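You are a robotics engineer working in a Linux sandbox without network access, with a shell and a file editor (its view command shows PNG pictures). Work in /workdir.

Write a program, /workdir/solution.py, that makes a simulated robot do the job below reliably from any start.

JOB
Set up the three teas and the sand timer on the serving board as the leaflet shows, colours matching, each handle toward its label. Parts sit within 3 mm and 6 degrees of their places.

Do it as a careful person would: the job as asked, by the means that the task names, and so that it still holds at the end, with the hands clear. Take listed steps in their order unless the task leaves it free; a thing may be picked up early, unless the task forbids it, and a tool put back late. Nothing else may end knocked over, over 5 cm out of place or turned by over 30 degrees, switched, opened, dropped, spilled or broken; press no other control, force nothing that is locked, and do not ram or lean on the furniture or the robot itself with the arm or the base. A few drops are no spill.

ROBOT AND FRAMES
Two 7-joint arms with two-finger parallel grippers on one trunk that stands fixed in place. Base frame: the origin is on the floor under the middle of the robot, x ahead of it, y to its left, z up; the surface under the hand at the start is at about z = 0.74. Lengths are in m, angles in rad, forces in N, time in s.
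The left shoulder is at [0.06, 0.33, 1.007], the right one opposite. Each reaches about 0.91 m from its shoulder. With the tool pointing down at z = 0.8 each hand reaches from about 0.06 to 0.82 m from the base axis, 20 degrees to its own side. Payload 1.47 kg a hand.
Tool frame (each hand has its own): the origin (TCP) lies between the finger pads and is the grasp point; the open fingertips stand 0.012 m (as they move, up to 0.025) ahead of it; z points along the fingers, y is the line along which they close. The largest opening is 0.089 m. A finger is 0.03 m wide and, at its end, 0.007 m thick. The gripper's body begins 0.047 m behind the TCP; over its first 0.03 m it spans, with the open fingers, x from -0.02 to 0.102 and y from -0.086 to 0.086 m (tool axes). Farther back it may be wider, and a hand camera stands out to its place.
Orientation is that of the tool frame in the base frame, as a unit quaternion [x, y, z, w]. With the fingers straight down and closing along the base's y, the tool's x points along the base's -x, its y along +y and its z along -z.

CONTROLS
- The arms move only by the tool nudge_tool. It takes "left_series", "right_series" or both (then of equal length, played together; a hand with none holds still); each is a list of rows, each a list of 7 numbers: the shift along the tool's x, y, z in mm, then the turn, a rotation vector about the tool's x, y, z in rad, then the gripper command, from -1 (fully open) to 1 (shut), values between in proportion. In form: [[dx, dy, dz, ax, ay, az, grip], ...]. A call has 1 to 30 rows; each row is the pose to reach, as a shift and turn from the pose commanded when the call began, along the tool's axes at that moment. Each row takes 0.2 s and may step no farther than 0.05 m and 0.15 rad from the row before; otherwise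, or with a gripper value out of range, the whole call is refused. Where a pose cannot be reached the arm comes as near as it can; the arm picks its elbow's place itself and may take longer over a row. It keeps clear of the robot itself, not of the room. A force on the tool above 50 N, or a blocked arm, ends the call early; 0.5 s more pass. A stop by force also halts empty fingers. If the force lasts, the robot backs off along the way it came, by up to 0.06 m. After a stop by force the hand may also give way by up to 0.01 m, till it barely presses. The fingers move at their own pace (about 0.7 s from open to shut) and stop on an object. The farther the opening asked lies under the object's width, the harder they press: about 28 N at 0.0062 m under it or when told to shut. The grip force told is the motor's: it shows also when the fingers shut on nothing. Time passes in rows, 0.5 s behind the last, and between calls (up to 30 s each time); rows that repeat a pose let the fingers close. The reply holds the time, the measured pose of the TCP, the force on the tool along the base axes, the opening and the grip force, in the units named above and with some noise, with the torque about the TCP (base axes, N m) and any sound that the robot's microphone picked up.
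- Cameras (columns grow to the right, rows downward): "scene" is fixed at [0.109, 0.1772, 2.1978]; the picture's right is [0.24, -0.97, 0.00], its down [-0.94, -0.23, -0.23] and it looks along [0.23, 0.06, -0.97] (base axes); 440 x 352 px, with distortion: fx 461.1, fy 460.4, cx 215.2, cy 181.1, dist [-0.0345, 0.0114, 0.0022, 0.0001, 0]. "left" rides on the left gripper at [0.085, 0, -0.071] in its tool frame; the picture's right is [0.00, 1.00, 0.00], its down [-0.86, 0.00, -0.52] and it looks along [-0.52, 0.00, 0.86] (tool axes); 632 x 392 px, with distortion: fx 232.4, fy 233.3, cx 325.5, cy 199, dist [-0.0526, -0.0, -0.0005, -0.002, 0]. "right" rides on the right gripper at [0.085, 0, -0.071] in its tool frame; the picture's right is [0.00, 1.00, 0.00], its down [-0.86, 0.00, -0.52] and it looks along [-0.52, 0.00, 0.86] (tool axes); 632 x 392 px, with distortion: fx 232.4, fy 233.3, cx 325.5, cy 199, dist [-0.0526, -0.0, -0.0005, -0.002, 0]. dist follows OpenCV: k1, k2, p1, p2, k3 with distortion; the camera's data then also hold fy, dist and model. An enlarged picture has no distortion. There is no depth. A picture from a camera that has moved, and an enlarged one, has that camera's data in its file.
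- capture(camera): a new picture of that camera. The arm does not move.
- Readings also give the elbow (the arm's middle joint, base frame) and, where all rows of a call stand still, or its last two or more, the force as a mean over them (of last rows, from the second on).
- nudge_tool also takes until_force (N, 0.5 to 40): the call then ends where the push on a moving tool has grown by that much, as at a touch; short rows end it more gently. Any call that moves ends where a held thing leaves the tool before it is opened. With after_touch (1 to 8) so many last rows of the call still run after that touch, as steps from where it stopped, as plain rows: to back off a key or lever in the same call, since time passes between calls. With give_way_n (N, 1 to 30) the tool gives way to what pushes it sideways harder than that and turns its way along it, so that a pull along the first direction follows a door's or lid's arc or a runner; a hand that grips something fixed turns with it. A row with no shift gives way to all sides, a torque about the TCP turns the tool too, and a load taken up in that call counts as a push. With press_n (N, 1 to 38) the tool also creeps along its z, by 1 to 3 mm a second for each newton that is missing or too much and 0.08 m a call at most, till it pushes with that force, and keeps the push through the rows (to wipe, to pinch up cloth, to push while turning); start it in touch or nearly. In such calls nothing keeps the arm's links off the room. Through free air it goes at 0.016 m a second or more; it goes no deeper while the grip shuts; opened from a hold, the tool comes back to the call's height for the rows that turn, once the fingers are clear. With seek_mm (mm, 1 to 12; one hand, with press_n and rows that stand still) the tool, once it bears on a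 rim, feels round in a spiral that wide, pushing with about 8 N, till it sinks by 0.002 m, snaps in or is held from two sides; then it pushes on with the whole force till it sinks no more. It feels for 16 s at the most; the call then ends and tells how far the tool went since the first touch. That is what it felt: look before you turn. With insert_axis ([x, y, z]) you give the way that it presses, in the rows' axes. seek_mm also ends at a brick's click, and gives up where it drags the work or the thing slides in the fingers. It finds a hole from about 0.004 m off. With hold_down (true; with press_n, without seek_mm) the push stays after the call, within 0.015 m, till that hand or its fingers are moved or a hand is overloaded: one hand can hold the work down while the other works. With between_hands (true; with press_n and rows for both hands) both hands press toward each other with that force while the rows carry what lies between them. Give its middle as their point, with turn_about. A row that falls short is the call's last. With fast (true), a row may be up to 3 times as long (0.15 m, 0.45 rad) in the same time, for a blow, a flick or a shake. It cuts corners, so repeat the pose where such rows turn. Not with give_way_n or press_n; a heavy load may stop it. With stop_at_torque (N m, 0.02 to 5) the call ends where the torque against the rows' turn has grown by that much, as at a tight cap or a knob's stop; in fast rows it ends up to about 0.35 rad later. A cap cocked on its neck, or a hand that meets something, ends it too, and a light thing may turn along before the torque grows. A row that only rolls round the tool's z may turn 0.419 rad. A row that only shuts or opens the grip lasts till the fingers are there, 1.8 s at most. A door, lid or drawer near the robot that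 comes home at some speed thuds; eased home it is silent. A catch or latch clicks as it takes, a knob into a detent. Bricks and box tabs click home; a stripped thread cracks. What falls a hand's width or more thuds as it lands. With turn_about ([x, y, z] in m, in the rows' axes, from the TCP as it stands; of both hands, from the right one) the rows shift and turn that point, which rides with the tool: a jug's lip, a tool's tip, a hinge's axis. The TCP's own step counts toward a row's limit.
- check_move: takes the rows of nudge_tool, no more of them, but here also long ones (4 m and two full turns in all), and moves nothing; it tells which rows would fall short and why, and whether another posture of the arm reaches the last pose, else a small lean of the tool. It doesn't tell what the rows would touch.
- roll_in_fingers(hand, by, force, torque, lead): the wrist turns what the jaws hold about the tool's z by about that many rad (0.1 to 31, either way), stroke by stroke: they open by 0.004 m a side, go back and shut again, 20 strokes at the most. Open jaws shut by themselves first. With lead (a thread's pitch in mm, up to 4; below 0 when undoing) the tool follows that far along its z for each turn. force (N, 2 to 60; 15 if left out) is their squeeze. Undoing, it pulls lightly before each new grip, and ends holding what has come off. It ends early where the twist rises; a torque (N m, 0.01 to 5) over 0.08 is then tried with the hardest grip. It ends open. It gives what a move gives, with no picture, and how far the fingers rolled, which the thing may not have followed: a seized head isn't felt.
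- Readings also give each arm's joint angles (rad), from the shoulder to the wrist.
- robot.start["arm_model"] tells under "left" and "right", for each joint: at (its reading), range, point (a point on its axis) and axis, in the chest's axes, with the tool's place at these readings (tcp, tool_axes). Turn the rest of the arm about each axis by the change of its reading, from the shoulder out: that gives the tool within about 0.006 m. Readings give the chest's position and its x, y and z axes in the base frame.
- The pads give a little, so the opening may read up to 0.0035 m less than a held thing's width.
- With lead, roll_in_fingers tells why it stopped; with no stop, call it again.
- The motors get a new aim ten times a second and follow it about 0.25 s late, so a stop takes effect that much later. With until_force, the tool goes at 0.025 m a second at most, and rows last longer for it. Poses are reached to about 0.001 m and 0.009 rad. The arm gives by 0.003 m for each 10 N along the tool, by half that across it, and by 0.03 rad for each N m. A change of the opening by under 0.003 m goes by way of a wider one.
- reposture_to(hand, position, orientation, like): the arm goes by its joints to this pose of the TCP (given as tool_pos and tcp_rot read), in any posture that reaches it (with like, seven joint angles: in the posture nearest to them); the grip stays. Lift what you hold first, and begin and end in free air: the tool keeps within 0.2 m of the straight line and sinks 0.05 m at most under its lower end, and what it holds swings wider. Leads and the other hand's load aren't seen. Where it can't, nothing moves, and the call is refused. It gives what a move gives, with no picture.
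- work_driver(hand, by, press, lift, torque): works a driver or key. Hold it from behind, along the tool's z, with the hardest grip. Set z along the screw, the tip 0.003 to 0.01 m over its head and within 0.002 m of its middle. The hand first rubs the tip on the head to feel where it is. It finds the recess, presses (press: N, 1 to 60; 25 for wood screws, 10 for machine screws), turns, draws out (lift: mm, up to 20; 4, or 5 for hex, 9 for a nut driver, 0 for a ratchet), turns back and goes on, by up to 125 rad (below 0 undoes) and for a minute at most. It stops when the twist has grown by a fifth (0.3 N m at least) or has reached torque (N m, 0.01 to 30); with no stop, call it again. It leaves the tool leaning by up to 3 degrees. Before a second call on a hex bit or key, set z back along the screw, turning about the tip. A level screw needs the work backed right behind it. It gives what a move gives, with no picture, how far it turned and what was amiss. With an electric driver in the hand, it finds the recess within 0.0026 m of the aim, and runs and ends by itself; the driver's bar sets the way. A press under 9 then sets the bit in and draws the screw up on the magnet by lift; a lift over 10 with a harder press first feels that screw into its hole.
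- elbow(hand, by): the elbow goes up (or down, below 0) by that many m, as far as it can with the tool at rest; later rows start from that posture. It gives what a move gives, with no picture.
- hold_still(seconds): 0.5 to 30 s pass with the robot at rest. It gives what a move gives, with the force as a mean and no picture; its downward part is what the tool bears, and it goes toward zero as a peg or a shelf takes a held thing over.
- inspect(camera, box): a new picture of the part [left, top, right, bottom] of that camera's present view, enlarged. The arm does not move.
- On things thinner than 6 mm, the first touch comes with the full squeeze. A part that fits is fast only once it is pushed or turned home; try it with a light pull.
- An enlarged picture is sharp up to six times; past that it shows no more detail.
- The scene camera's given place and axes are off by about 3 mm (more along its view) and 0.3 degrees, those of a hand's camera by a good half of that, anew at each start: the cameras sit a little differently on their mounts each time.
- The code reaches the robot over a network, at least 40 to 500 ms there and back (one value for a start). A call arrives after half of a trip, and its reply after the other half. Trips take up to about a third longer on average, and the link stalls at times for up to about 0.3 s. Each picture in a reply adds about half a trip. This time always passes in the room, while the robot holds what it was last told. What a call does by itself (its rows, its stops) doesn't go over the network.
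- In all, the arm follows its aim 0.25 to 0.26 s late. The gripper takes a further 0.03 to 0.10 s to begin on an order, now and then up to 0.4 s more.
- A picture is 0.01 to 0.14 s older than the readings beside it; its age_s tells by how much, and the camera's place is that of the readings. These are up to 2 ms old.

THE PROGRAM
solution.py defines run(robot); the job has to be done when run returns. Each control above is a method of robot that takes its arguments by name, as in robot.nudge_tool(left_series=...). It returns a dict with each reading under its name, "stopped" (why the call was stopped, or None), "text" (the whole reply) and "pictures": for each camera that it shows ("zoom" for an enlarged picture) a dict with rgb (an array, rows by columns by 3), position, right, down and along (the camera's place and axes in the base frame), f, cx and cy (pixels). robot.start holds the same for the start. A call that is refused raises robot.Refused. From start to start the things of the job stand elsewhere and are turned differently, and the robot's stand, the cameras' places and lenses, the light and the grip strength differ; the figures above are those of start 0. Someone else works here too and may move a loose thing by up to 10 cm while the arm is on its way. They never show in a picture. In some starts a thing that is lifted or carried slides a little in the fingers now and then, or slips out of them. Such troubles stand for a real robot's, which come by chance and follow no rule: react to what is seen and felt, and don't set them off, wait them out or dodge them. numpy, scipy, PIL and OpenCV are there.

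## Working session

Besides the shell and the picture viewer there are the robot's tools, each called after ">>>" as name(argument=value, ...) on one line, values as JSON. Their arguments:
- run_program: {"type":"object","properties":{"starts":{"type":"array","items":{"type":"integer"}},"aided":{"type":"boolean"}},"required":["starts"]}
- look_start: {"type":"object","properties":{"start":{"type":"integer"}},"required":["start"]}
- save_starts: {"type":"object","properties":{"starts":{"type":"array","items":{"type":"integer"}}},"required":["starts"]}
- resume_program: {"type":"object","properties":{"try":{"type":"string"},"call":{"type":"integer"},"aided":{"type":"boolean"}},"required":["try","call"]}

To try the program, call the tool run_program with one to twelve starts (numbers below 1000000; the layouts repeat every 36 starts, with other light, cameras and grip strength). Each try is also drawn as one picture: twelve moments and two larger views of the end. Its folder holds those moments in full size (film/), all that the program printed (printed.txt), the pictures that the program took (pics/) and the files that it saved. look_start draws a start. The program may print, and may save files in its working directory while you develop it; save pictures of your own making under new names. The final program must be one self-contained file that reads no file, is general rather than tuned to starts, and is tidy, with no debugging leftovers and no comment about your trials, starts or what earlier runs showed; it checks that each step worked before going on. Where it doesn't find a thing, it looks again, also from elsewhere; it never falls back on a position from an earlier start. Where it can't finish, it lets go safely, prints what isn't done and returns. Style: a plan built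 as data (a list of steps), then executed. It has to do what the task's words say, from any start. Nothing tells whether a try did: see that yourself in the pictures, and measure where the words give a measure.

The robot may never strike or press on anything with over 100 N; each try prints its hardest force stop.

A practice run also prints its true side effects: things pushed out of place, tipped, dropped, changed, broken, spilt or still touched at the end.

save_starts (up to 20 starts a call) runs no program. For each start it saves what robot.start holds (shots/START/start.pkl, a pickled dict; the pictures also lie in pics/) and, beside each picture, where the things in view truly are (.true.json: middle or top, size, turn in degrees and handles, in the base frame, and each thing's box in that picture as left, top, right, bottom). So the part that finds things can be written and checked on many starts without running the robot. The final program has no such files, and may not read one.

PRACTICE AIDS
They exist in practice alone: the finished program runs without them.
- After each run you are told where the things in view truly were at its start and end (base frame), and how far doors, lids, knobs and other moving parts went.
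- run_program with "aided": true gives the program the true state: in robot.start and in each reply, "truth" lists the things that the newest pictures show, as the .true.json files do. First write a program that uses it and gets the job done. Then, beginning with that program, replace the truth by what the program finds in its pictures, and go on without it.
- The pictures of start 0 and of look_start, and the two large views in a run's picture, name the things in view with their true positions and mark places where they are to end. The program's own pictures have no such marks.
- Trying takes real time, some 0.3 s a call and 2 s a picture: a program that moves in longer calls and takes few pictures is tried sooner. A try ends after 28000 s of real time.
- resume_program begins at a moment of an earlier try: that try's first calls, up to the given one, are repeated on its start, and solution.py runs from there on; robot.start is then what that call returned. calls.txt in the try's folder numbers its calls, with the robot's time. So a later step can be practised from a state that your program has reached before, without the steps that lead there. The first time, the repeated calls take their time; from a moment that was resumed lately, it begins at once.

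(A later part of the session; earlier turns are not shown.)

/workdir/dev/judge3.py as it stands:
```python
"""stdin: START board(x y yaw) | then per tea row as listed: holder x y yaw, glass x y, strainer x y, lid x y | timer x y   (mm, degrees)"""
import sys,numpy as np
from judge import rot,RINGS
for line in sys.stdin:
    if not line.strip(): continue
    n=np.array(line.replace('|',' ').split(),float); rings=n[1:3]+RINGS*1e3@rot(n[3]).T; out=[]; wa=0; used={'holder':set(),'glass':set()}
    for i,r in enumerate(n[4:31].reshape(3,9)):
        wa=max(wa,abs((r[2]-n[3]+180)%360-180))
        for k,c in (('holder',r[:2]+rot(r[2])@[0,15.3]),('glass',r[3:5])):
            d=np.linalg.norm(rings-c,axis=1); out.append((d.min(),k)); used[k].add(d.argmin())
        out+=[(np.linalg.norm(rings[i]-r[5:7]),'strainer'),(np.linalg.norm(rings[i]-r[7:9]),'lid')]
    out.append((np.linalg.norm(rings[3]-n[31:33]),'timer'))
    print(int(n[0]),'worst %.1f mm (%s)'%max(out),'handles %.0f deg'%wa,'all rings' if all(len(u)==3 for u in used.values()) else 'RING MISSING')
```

View /workdir/runs/034_start139/film.png

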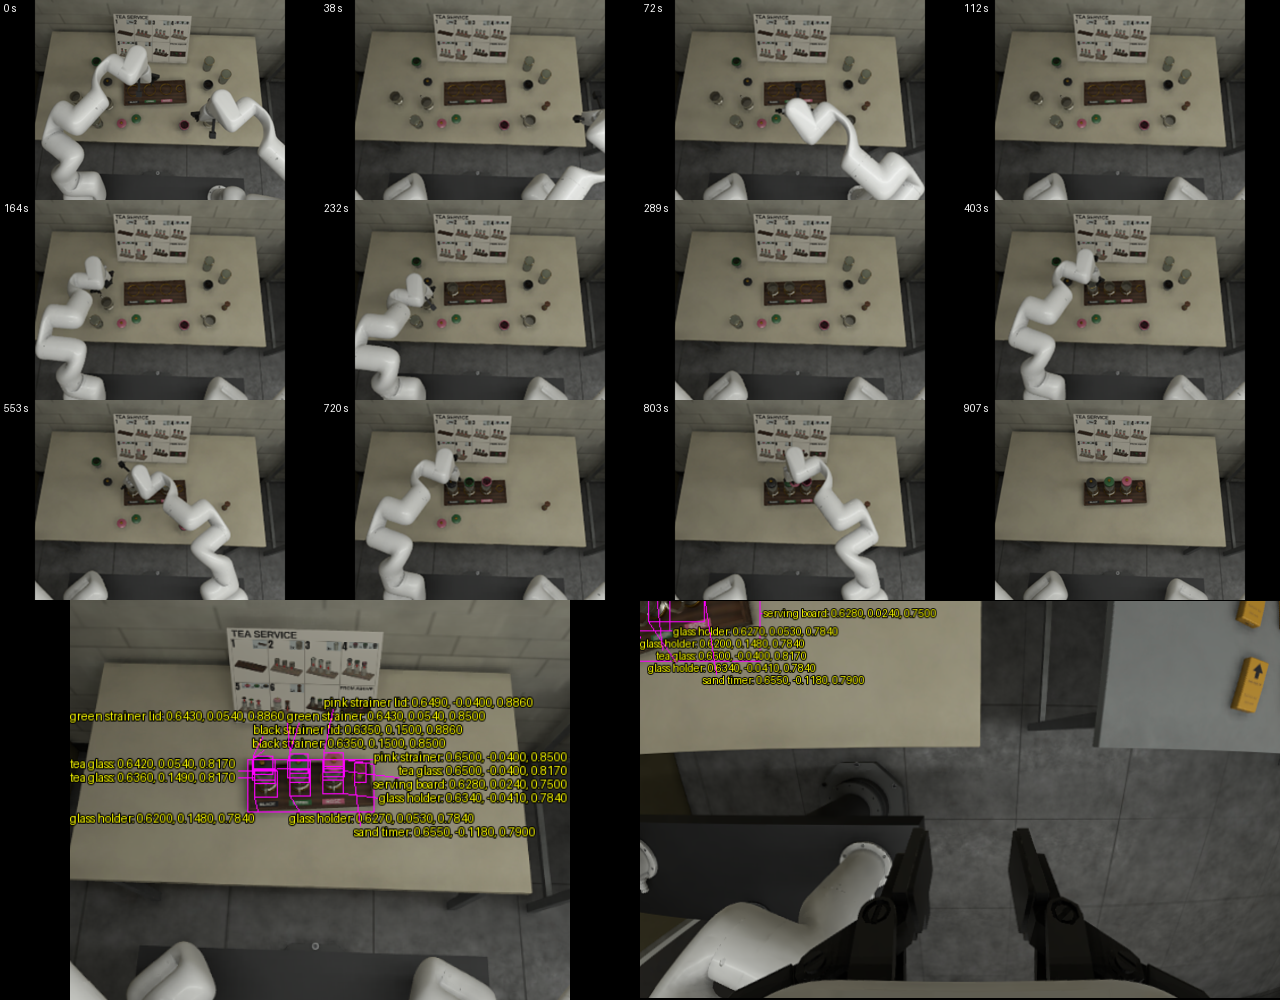

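>>> run_program(starts=[140,142,143,144,145,146,147])

```text
start 140: the program ran to its end; ended at 749 s after 529 calls; force stops 0; side effects: none; picture: runs/035_start140/film.png
truly, at the start (base frame, m): serving board middle [0.564, 0.265, 0.75], turned -82.0 degrees; glass holder middle [0.708, 0.508, 0.772], turned 103.0 degrees; tea glass middle [0.864, 0.474, 0.789], turned 134.0 degrees; black strainer middle [0.689, -0.012, 0.769], turned -36.0 degrees; black strainer lid middle [0.481, 0.557, 0.753], turned 51.0 degrees; glass holder middle [0.753, 0.315, 0.772], turned 1.0 degrees; tea glass middle [0.72, 0.196, 0.789], turned 118.0 degrees; green strainer middle [0.653, 0.612, 0.769], turned 153.0 degrees; green strainer lid middle [0.406, 0.412, 0.753], turned -43.0 degrees; glass holder middle [0.744, -0.194, 0.772], turned 72.0 degrees; tea glass middle [0.453, 0.012, 0.789], turned -21.0 degrees; pink strainer middle [0.492, -0.227, 0.769], turned -44.0 degrees; pink strainer lid middle [0.376, 0.238, 0.753], turned -145.0 degrees; sand timer middle [0.461, -0.071, 0.778], turned 164.0 degrees
truly, at the end (base frame, m): serving board middle [0.564, 0.265, 0.75], turned -82.0 degrees; glass holder middle [0.572, 0.2, 0.784], turned -82.0 degrees; tea glass middle [0.563, 0.39, 0.817], turned 161.0 degrees; black strainer middle [0.564, 0.391, 0.85], turned 1.0 degrees; black strainer lid middle [0.564, 0.391, 0.886], turned 29.0 degrees; glass holder middle [0.561, 0.294, 0.784], turned -82.0 degrees; tea glass middle [0.587, 0.202, 0.817], turned 83.0 degrees; green strainer middle [0.576, 0.297, 0.85], turned 100.0 degrees; green strainer lid middle [0.576, 0.297, 0.886], turned -55.0 degrees; glass holder middle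 [0.548, 0.388, 0.784], turned -83.0 degrees; tea glass middle [0.576, 0.297, 0.817], turned -13.0 degrees; pink strainer middle [0.587, 0.203, 0.85], turned -6.0 degrees; pink strainer lid middle [0.588, 0.202, 0.886], turned -133.0 degrees; sand timer middle [0.599, 0.124, 0.79], turned 152.0 degrees
holder on ring 1: the holder is not under the hand

start 142: the program ran to its end; ended at 1034 s after 565 calls; force stops 0; side effects: none; picture: runs/035_start142/film.png
truly, at the start (base frame, m): serving board middle [0.63, 0.079, 0.75], turned 87.0 degrees; glass holder middle [0.766, 0.426, 0.772], turned 19.0 degrees; tea glass middle [0.594, 0.34, 0.789], turned -23.0 degrees; black strainer middle [0.466, 0.008, 0.769], turned -171.0 degrees; black strainer lid middle [0.467, 0.209, 0.753], turned -140.0 degrees; glass holder middle [0.626, 0.452, 0.772], turned -16.0 degrees; tea glass middle [0.494, -0.185, 0.789], turned -100.0 degrees; green strainer middle [0.484, 0.546, 0.769], turned -22.0 degrees; green strainer lid middle [0.46, 0.347, 0.753], turned 89.0 degrees; glass holder middle [0.606, -0.235, 0.772], turned -55.0 degrees; tea glass middle [0.381, -0.189, 0.789], turned -176.0 degrees; pink strainer middle [0.377, 0.13, 0.769], turned 165.0 degrees; pink strainer lid middle [0.357, -0.089, 0.753], turned -60.0 degrees; sand timer middle [0.496, -0.408, 0.778], turned -72.0 degrees; tea leaflet middle [0.825, 0.127, 0.873], turned -91.0 degrees
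truly, at the end (base frame, m): serving board middle [0.63, 0.079, 0.75], turned 87.0 degrees; glass holder middle [0.633, 0.144, 0.784], turned 87.0 degrees; tea glass middle [0.613, 0.05, 0.817], turned -66.0 degrees; black strainer middle [0.607, -0.045, 0.85], turned 176.0 degrees; black strainer lid middle [0.606, -0.045, 0.886], turned -163.0 degrees; glass holder middle [0.628, 0.049, 0.784], turned 87.0 degrees; tea glass middle [0.606, -0.046, 0.817], turned -94.0 degrees; green strainer middle [0.612, 0.05, 0.85], turned -85.0 degrees; green strainer lid middle [0.613, 0.05, 0.886], turned 66.0 degrees; glass holder middle [0.621, -0.047, 0.784], turned 86.0 degrees; tea glass middle [0.618, 0.144, 0.817], turned -159.0 degrees; pink strainer middle [0.617, 0.145, 0.85], turned 162.0 degrees; pink strainer lid middle [0.617, 0.145, 0.886], turned -33.0 degrees; sand timer middle [0.622, 0.222, 0.79], turned 85.0 degrees

start 143: the program ran to its end; ended at 999 s after 627 calls; force stops 0; side effects: none; picture: runs/035_start143/film.png
truly, at the start (base frame, m): serving board middle [0.587, 0.118, 0.75], turned -103.0 degrees; glass holder middle [0.546, 0.541, 0.772], turned -14.0 degrees; tea glass middle [0.438, 0.484, 0.789], turned 91.0 degrees; black strainer middle [0.502, -0.279, 0.769], turned 162.0 degrees; black strainer lid middle [0.399, 0.332, 0.753], turned -12.0 degrees; glass holder middle [0.667, 0.416, 0.772], turned 55.0 degrees; tea glass middle [0.493, -0.129, 0.789], turned -67.0 degrees; green strainer middle [0.5, 0.366, 0.769], turned -39.0 degrees; green strainer lid middle [0.397, -0.034, 0.753], turned 72.0 degrees; glass holder middle [0.546, -0.393, 0.772], turned 75.0 degrees; tea glass middle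 [0.644, -0.204, 0.789], turned 143.0 degrees; pink strainer middle [0.417, 0.078, 0.769], turned -71.0 degrees; pink strainer lid middle [0.298, 0.203, 0.753], turned 150.0 degrees; sand timer middle [0.333, -0.123, 0.778], turned 6.0 degrees; tea leaflet middle [0.843, 0.064, 0.873], turned -89.0 degrees
truly, at the end (base frame, m): serving board middle [0.587, 0.118, 0.75], turned -103.0 degrees; glass holder middle [0.617, 0.239, 0.784], turned -103.0 degrees; tea glass middle [0.631, 0.235, 0.817], turned 57.0 degrees; black strainer middle [0.632, 0.235, 0.85], turned -161.0 degrees; black strainer lid middle [0.632, 0.235, 0.886], turned -26.0 degrees; glass holder middle [0.596, 0.147, 0.784], turned -103.0 degrees; tea glass middle [0.61, 0.143, 0.817], turned -68.0 degrees; green strainer middle [0.61, 0.143, 0.85], turned -83.0 degrees; green strainer lid middle [0.61, 0.143, 0.886], turned 99.0 degrees; glass holder middle [0.573, 0.054, 0.784], turned -103.0 degrees; tea glass middle [0.588, 0.051, 0.817], turned 170.0 degrees; pink strainer middle [0.588, 0.051, 0.85], turned -84.0 degrees; pink strainer lid middle [0.588, 0.051, 0.886], turned 117.0 degrees; sand timer middle [0.57, -0.025, 0.79], turned -28.0 degrees
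timer on ring 4: the timer does not go in

start 144: the program ran to its end; ended at 1203 s after 690 calls; force stops 0; side effects: none; picture: runs/035_start144/film.png
truly, at the start (base frame, m): serving board middle [0.555, 0.25, 0.75], turned -90.0 degrees; glass holder middle [0.564, 0.528, 0.772], turned 132.0 degrees; tea glass middle [0.487, 0.676, 0.789], turned 70.0 degrees; black strainer middle [0.374, -0.014, 0.769], turned 4.0 degrees; black strainer lid middle [0.678, 0.388, 0.753], turned -36.0 degrees; glass holder middle [0.412, 0.541, 0.772], turned -34.0 degrees; tea glass middle [0.705, 0.051, 0.789], turned -65.0 degrees; green strainer middle [0.361, 0.323, 0.769], turned -125.0 degrees; green strainer lid middle [0.377, -0.134, 0.753], turned -49.0 degrees; glass holder middle [0.704, -0.055, 0.772], turned -77.0 degrees; tea glass middle [0.509, -0.019, 0.789], turned -29.0 degrees; pink strainer middle [0.389, 0.12, 0.769], turned -165.0 degrees; pink strainer lid middle [0.353, 0.214, 0.753], turned 76.0 degrees; sand timer middle [0.685, -0.138, 0.778], turned 55.0 degrees
truly, at the end (base frame, m): serving board middle [0.555, 0.25, 0.75], turned -90.0 degrees; glass holder middle [0.557, 0.375, 0.784], turned -90.0 degrees; tea glass middle [0.572, 0.28, 0.817], turned -8.0 degrees; black strainer middle [0.572, 0.375, 0.85], turned 83.0 degrees; black strainer lid middle [0.572, 0.375, 0.886], turned -75.0 degrees; glass holder middle [0.556, 0.28, 0.784], turned -90.0 degrees; tea glass middle [0.572, 0.185, 0.817], turned -95.0 degrees; green strainer middle [0.572, 0.28, 0.85], turned 67.0 degrees; green strainer lid middle [0.573, 0.279, 0.886], turned -1.0 degrees; glass holder middle [0.556, 0.185, 0.784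], turned -90.0 degrees; tea glass middle [0.572, 0.375, 0.817], turned 20.0 degrees; pink strainer middle [0.572, 0.185, 0.85], turned -117.0 degrees; pink strainer lid middle [0.572, 0.184, 0.886], turned 77.0 degrees; sand timer middle [0.571, 0.107, 0.79], turned -116.0 degrees
green strainer on ring 2: the green strainer slipped out of the fingers
pink strainer on ring 3: the pink strainer slipped out of the fingers
pink strainer on ring 3: the pink strainer slipped out of the fingers

start 145: the program ran to its end; ended at 662 s after 472 calls; force stops 0; side effects: none; picture: runs/035_start145/film.png
truly, at the start (base frame, m): serving board middle [0.612, 0.151, 0.75], turned -90.0 degrees; glass holder middle [0.42, 0.415, 0.772], turned -174.0 degrees; tea glass middle [0.615, 0.465, 0.789], turned -64.0 degrees; black strainer middle [0.459, -0.182, 0.769], turned 113.0 degrees; black strainer lid middle [0.371, 0.124, 0.753], turned -72.0 degrees; glass holder middle [0.532, 0.575, 0.772], turned -61.0 degrees; tea glass middle [0.745, 0.12, 0.789], turned 92.0 degrees; green strainer middle [0.768, 0.466, 0.769], turned -97.0 degrees; green strainer lid middle [0.479, 0.114, 0.753], turned 116.0 degrees; glass holder middle [0.727, -0.244, 0.772], turned -91.0 degrees; tea glass middle [0.747, -0.097, 0.789], turned 139.0 degrees; pink strainer middle [0.457, 0.012, 0.769], turned 87.0 degrees; pink strainer lid middle [0.444, 0.231, 0.753], turned -23.0 degrees; sand timer middle [0.403, -0.086, 0.778], turned -36.0 degrees
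truly, at the end (base frame, m): serving board middle [0.612, 0.151, 0.75], turned -90.0 degrees; glass holder middle [0.614, 0.276, 0.784], turned -91.0 degrees; tea glass middle [0.629, 0.276, 0.817], turned -74.0 degrees; black strainer middle [0.629, 0.275, 0.85], turned 164.0 degrees; black strainer lid middle [0.63, 0.276, 0.886], turned -54.0 degrees; glass holder middle [0.612, 0.18, 0.784], turned -91.0 degrees; tea glass middle [0.628, 0.18, 0.817], turned 62.0 degrees; green strainer middle [0.628, 0.181, 0.85], turned -127.0 degrees; green strainer lid middle [0.628, 0.18, 0.886], turned 135.0 degrees; glass holder middle [0.612, 0.086, 0.784], turned -91.0 degrees; tea glass middle [0.628, 0.086, 0.817], turned 159.0 degrees; pink strainer middle [0.628, 0.086, 0.85], turned 96.0 degrees; pink strainer lid middle [0.627, 0.085, 0.886], turned -32.0 degrees; sand timer middle [0.627, 0.007, 0.79], turned -46.0 degrees

start 146: the program ran to its end; ended at 721 s after 525 calls; force stops 0; side effects: none; picture: runs/035_start146/film.png
truly, at the start (base frame, m): serving board middle [0.55, 0.167, 0.75], turned -90.0 degrees; glass holder middle [0.377, 0.439, 0.772], turned 133.0 degrees; tea glass middle [0.729, 0.51, 0.789], turned 120.0 degrees; black strainer middle [0.407, 0.07, 0.769], turned -98.0 degrees; black strainer lid middle [0.597, 0.431, 0.753], turned 138.0 degrees; glass holder middle [0.52, 0.557, 0.772], turned 6.0 degrees; tea glass middle [0.702, 0.037, 0.789], turned 49.0 degrees; green strainer middle [0.397, 0.327, 0.769], turned 89.0 degrees; green strainer lid middle [0.321, 0.123, 0.753], turned -79.0 degrees; glass holder middle [0.521, -0.154, 0.772], turned -8.0 degrees; tea glass middle [0.428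, -0.268, 0.789], turned 83.0 degrees; pink strainer middle [0.674, -0.091, 0.769], turned 55.0 degrees; pink strainer lid middle [0.698, 0.253, 0.753], turned 91.0 degrees; sand timer middle [0.358, -0.098, 0.778], turned -47.0 degrees
truly, at the end (base frame, m): serving board middle [0.55, 0.167, 0.75], turned -90.0 degrees; glass holder middle [0.551, 0.292, 0.784], turned -90.0 degrees; tea glass middle [0.566, 0.197, 0.817], turned 60.0 degrees; black strainer middle [0.566, 0.292, 0.85], turned -58.0 degrees; black strainer lid middle [0.566, 0.293, 0.886], turned 132.0 degrees; glass holder middle [0.551, 0.197, 0.784], turned -91.0 degrees; tea glass middle [0.566, 0.292, 0.817], turned 69.0 degrees; green strainer middle [0.567, 0.196, 0.85], turned 69.0 degrees; green strainer lid middle [0.567, 0.197, 0.886], turned -59.0 degrees; glass holder middle [0.552, 0.102, 0.784], turned -90.0 degrees; tea glass middle [0.568, 0.102, 0.817], turned 113.0 degrees; pink strainer middle [0.567, 0.102, 0.85], turned 76.0 degrees; pink strainer lid middle [0.567, 0.102, 0.886], turned 112.0 degrees; sand timer middle [0.566, 0.024, 0.79], turned -56.0 degrees

start 147: the program ran to its end; ended at 1034 s after 700 calls; force stops 0; side effects: none; picture: runs/035_start147/film.png
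truly, at the start (base frame, m): serving board middle [0.55, 0.201, 0.75], turned -89.0 degrees; glass holder middle [0.697, 0.363, 0.772], turned -90.0 degrees; tea glass middle [0.678, 0.192, 0.789], turned 82.0 degrees; black strainer middle [0.589, -0.106, 0.769], turned 81.0 degrees; black strainer lid middle [0.384, 0.086, 0.753], turned 95.0 degrees; glass holder middle [0.49, 0.49, 0.772], turned -163.0 degrees; tea glass middle [0.698, -0.112, 0.789], turned -127.0 degrees; green strainer middle [0.613, 0.452, 0.769], turned -66.0 degrees; green strainer lid middle [0.316, -0.064, 0.753], turned 175.0 degrees; glass holder middle [0.677, 0.039, 0.772], turned 3.0 degrees; tea glass middle [0.407, -0.051, 0.789], turned -74.0 degrees; pink strainer middle [0.423, 0.17, 0.769], turned 80.0 degrees; pink strainer lid middle [0.342, 0.272, 0.753], turned 80.0 degrees; sand timer middle [0.489, -0.174, 0.778], turned 83.0 degrees
truly, at the end (base frame, m): serving board middle [0.55, 0.201, 0.75], turned -89.0 degrees; glass holder middle [0.551, 0.326, 0.784], turned -90.0 degrees; tea glass middle [0.567, 0.231, 0.817], turned 53.0 degrees; black strainer middle [0.566, 0.326, 0.85], turned 121.0 degrees; black strainer lid middle [0.565, 0.326, 0.886], turned 135.0 degrees; glass holder middle [0.552, 0.136, 0.784], turned -89.0 degrees; tea glass middle [0.567, 0.136, 0.817], turned -106.0 degrees; green strainer middle [0.566, 0.231, 0.85], turned -174.0 degrees; green strainer lid middle [0.566, 0.231, 0.886], turned -134.0 degrees; glass holder middle [0.552, 0.231, 0.784], turned -90.0 degrees; tea glass middle [0.566, 0.326, 0.817], turned -24.0 degrees; pink strainer middle [0.568, 0.136, 0.85], turned 95.0 degrees; pink strainer lid middle [0.567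, 0.136, 0.886], turned 73.0 degrees; sand timer middle [0.568, 0.057, 0.79], turned 63.0 degrees
green strainer on ring 2: the green strainer slipped out of the fingers
green strainer on ring 2: the fingers missed the green strainer
green strainer on ring 2: the green strainer is not where it was
```

```bash
cd /workdir/dev && python judge3.py <<'EOF'
140 564 265 -82 | 572 200 -82 563 390 564 391 564 391 | 561 294 -82 587 202 576 297 576 297 | 548 388 -83 576 297 587 203 588 202 | 599 124
142 630 79 87 | 633 144 87 613 50 607 -45 606 -45 | 628 49 87 606 -46 612 50 613 50 | 621 -47 86 618 144 617 145 617 145 | 622 222
143 587 118 -103 | 617 239 -103 631 235 632 235 632 235 | 596 147 -103 610 143 610 143 610 143 | 573 54 -103 588 51 588 51 588 51 | 570 -25
144 555 250 -90 | 557 375 -90 572 280 572 375 572 375 | 556 280 -90 572 185 572 280 573 279 | 556 185 -90 572 375 572 185 572 184 | 571 107
145 612 151 -90 | 614 276 -91 629 276 629 275 630 276 | 612 180 -91 628 180 628 181 628 180 | 612 86 -91 628 86 628 86 627 85 | 627 7
146 550 167 -90 | 551 292 -90 566 197 566 292 566 293 | 551 197 -91 566 292 567 196 567 197 | 552 102 -90 568 102 567 102 567 102 | 566 24
147 550 201 -89 | 551 326 -90 567 231 566 326 565 326 | 552 136 -89 567 136 566 231 566 231 | 552 231 -90 566 326 568 136 567 136 | 568 57
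EOF
cat pics.py; grep -c . ../runs/035_start147/calls.txt; sed -n 1,3p ../runs/035_start147/calls.txt | cut -c1-250; ls ../runs/035_start147/pics/*.png | sed 's/.*\///' | tr '\n' ' '
```

```text
140 worst 2.1 mm (glass) handles 1 deg all rings
142 worst 2.0 mm (holder) handles 1 deg all rings
143 worst 1.8 mm (strainer) handles 0 deg all rings
144 worst 2.2 mm (lid) handles 0 deg all rings
145 worst 2.0 mm (lid) handles 1 deg all rings
146 worst 2.0 mm (glass) handles 1 deg all rings
147 worst 2.5 mm (holder) handles 1 deg all rings
import glob,sys
from PIL import Image,ImageDraw
d='/workdir/runs/'+sys.argv[1]; out=sys.argv[2]; cols=int(sys.argv[3]); ks=sys.argv[4:]
w=1264//cols; h=w*392//632
W=Image.new('RGB',(w*cols,h*(-(-len(ks)//cols))))
for i,k in enumerate(ks):
    im=Image.open(glob.glob(f'{d}/pics/{int(k):03d}_*.png')[0]).convert('RGB').resize((w,h),Image.LANCZOS); ImageDraw.Draw(im).text((5,5),k,fill='yellow'); W.paste(im,(w*(i%cols),h*(i//cols)))
W.save(out)
700
1 1.4 s nudge_tool
2 4.7 s reposture_to
3 6.5 s nudge_tool
000_left.png 000_right.png 000_scene.png 012_zoom.png 018_zoom.png 021_zoom.png 025_zoom.png 034_zoom.png 041_zoom.png 045_zoom.png 048_zoom.png 055_zoom.png 063_zoom.png 068_zoom.png 077_zoom.png 090_zoom.png 099_zoom.png 103_zoom.png 112_zoom.png 123_left.png 125_zoom.png 130_zoom.png 133_zoom.png 138_zoom.png 144_zoom.png 151_zoom.png 153_zoom.png 162_left.png 164_zoom.png 169_zoom.png 177_zoom.png 181_zoom.png 192_zoom.png 195_zoom.png 203_left.png 205_zoom.png 210_zoom.png 217_zoom.png 222_zoom.png 235_zoom.png 237_zoom.png 243_left.png 245_zoom.png 249_zoom.png 253_zoom.png 258_zoom.png 267_zoom.png 272_left.png 274_zoom.png 279_zoom.png 282_zoom.png 286_zoom.png 293_zoom.png 305_right.png 307_zoom.png 312_zoom.png 315_zoom.png 319_zoom.png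 326_zoom.png 340_left.png 342_zoom.png 346_zoom.png 349_zoom.png 354_zoom.png 360_zoom.png 366_left.png 368_zoom.png 377_zoom.png 380_zoom.png 388_zoom.png 394_zoom.png 397_zoom.png 400_zoom.png 408_zoom.png 413_zoom.png 416_zoom.png 419_zoom.png 426_right.png 428_zoom.png 444_right.png 447_zoom.png 450_zoom.png 463_zoom.png 468_zoom.png 471_zoom.png 474_zoom.png 482_zoom.png 488_zoom.png 491_zoom.png 495_zoom.png 510_left.png 512_zoom.png 516_zoom.png 525_left.png 526_zoom.png 552_right.png 554_zoom.png 558_zoom.png 565_right.png 566_zoom.png 589_left.png 591_zoom.png 595_zoom.png 598_zoom.png 602_zoom.png 609_zoom.png 614_left.png 616_zoom.png 620_zoom.png 623_zoom.png 627_zoom.png 633_zoom.png 638_left.png 641_zoom.png 645_zoom.png 648_zoom.png 652_zoom.png 660_zoom.png 668_left.png 670_zoom.png 675_zoom.png 678_zoom.png 682_zoom.png 688_zoom.png 693_left.png 695_zoom.png 699_zoom.png 704_zoom.png 708_zoom.png 715_zoom.png 720_left.png 722_zoom.png 726_zoom.png 729_zoom.png 733_zoom.png 739_zoom.png 745_zoom.png 748_zoom.png 
```

View /workdir/runs/035_start142/film.png

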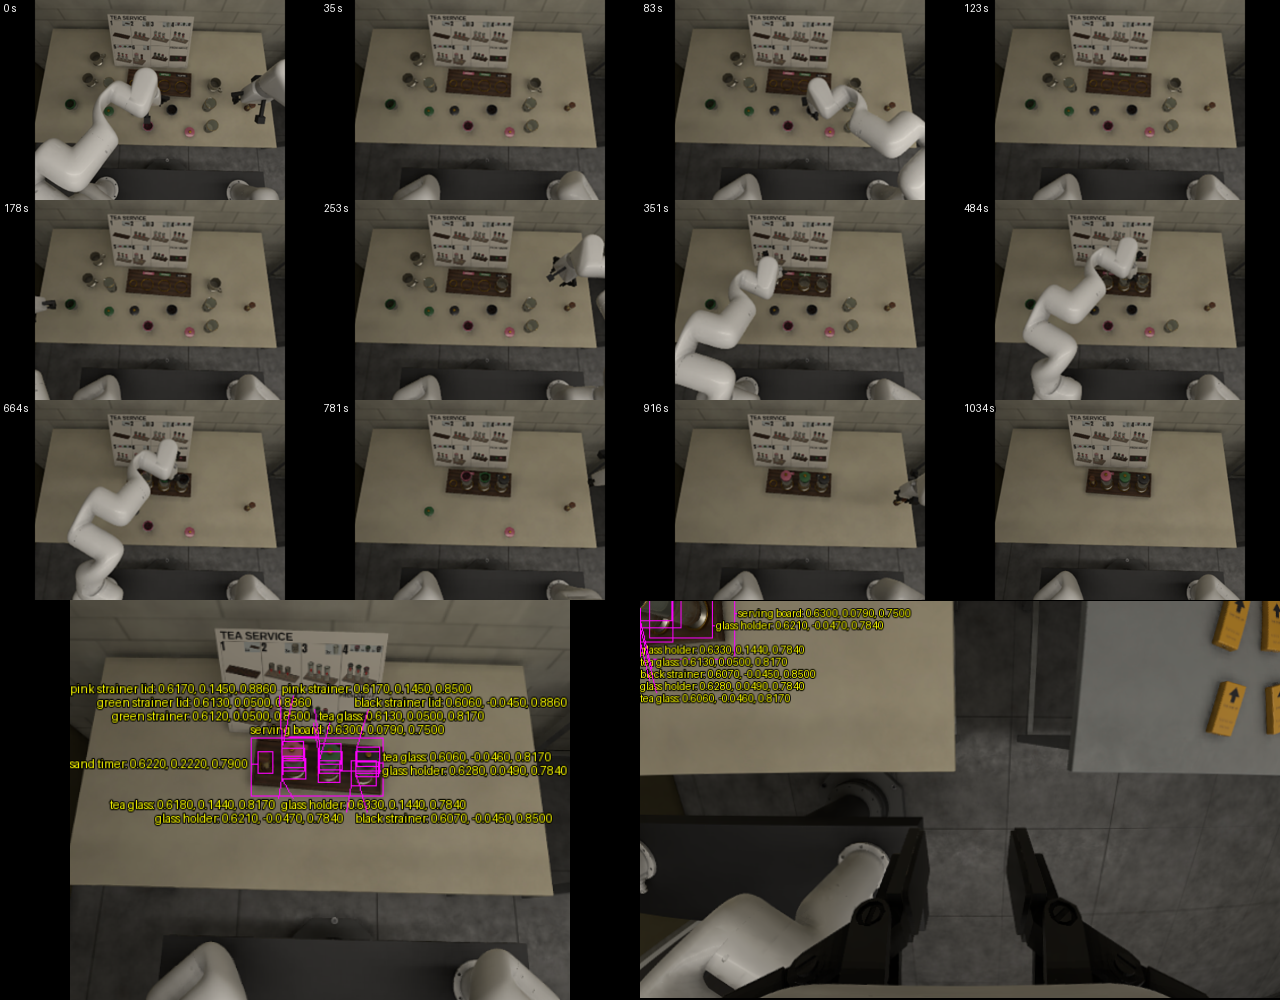

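View /workdir/runs/035_start147/film.png

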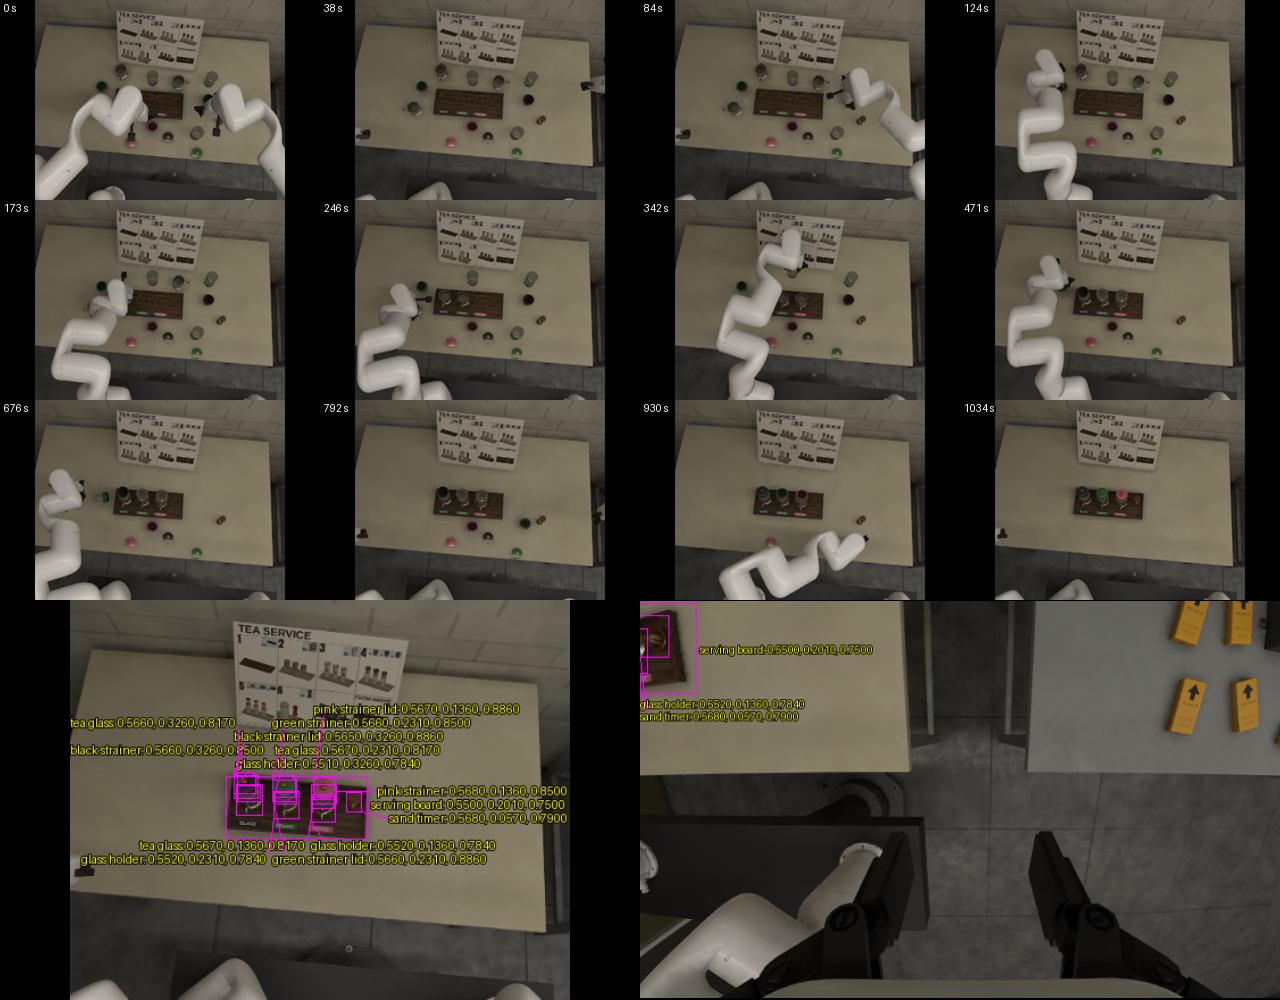

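```bash
cd /workdir/dev && python pics.py 035_start147 ../v/a.png 3 426 428 444 447 450 510 512 516 525; ls ../runs/035_start143/pics/*.png | sed 's/.*\///' | tail -32 | tr '\n' ' '; sed -n 420,446p ../runs/035_start147/calls.txt | tr '\n' ';'
```

```text
512_zoom.png 516_zoom.png 524_zoom.png 541_left.png 543_zoom.png 547_zoom.png 552_zoom.png 556_zoom.png 560_zoom.png 565_zoom.png 569_zoom.png 573_zoom.png 577_zoom.png 581_zoom.png 585_zoom.png 595_left.png 596_zoom.png 613_left.png 615_zoom.png 620_zoom.png 625_zoom.png 629_zoom.png 633_zoom.png 637_zoom.png 641_zoom.png 645_zoom.png 650_zoom.png 654_zoom.png 658_zoom.png 664_zoom.png 672_zoom.png 675_zoom.png 420 611.7 s check_move;421 613.7 s nudge_tool;422 613.8 s inspect;423 614.0 s check_move;424 617.0 s nudge_tool;425 617.1 s inspect;426 617.4 s check_move;427 620.4 s nudge_tool;428 620.5 s inspect;429 620.7 s check_move;430 622.3 s nudge_tool;431 622.4 s check_move;432 624.4 s nudge_tool;433 626.0 s reposture_to;434 626.1 s check_move;435 628.1 s nudge_tool;436 628.2 s inspect;437 628.4 s check_move;438 630.4 s nudge_tool;439 631.7 s reposture_to;440 631.8 s check_move;441 633.8 s nudge_tool;442 633.9 s inspect;443 634.1 s check_move;444 637.1 s nudge_tool;445 637.2 s inspect;446 637.4 s check_move;
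```

View /workdir/v/a.png

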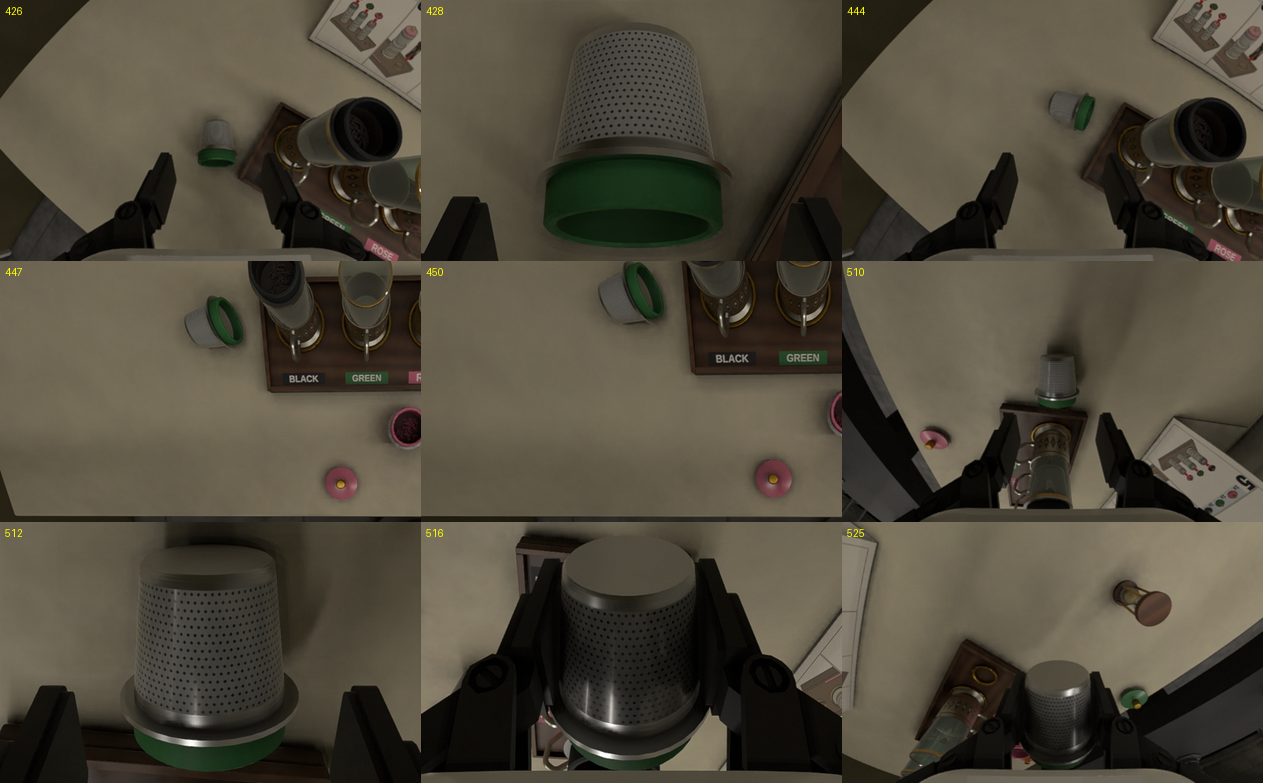

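```bash
cd /workdir/dev && python pics.py 035_start143 ../v/a.png 3 543 547 552 556 560 585 625 658 664; for s in 134 135 136 137 138 139; do echo -n "$s: "; ls ../runs/034_start$s/pics/*.png | sed 's/.*\///' | awk '/_(left|right)/{n=0;s=$0} /zoom/{n++} END{print s,n-6}'; done; for s in 140 142 143 144 145 146 147; do echo -n "$s: "; ls ../runs/035_start$s/pics/*.png | sed 's/.*\///' | awk '/_(left|right)/{n=0;s=$0} /zoom/{n++} END{print s,n-6}'; done; (OMP_NUM_THREADS=1 python plain.py 035_start143 & OMP_NUM_THREADS=1 python plain.py 034_start137; wait); ls /tmp/03[45]_*.pkl
```

```text
134: 552_right.png 2
135: 520_left.png 4
136: 523_left.png 1
137: 599_left.png 1
138: 509_left.png 2
139: 543_right.png 1
140: 542_left.png 1
142: 585_left.png 1
143: 613_left.png 8
144: 695_right.png 1
145: 483_left.png 1
146: 526_left.png 4
147: 720_left.png 1
/tmp/034_start137.pkl
/tmp/035_start143.pkl
```

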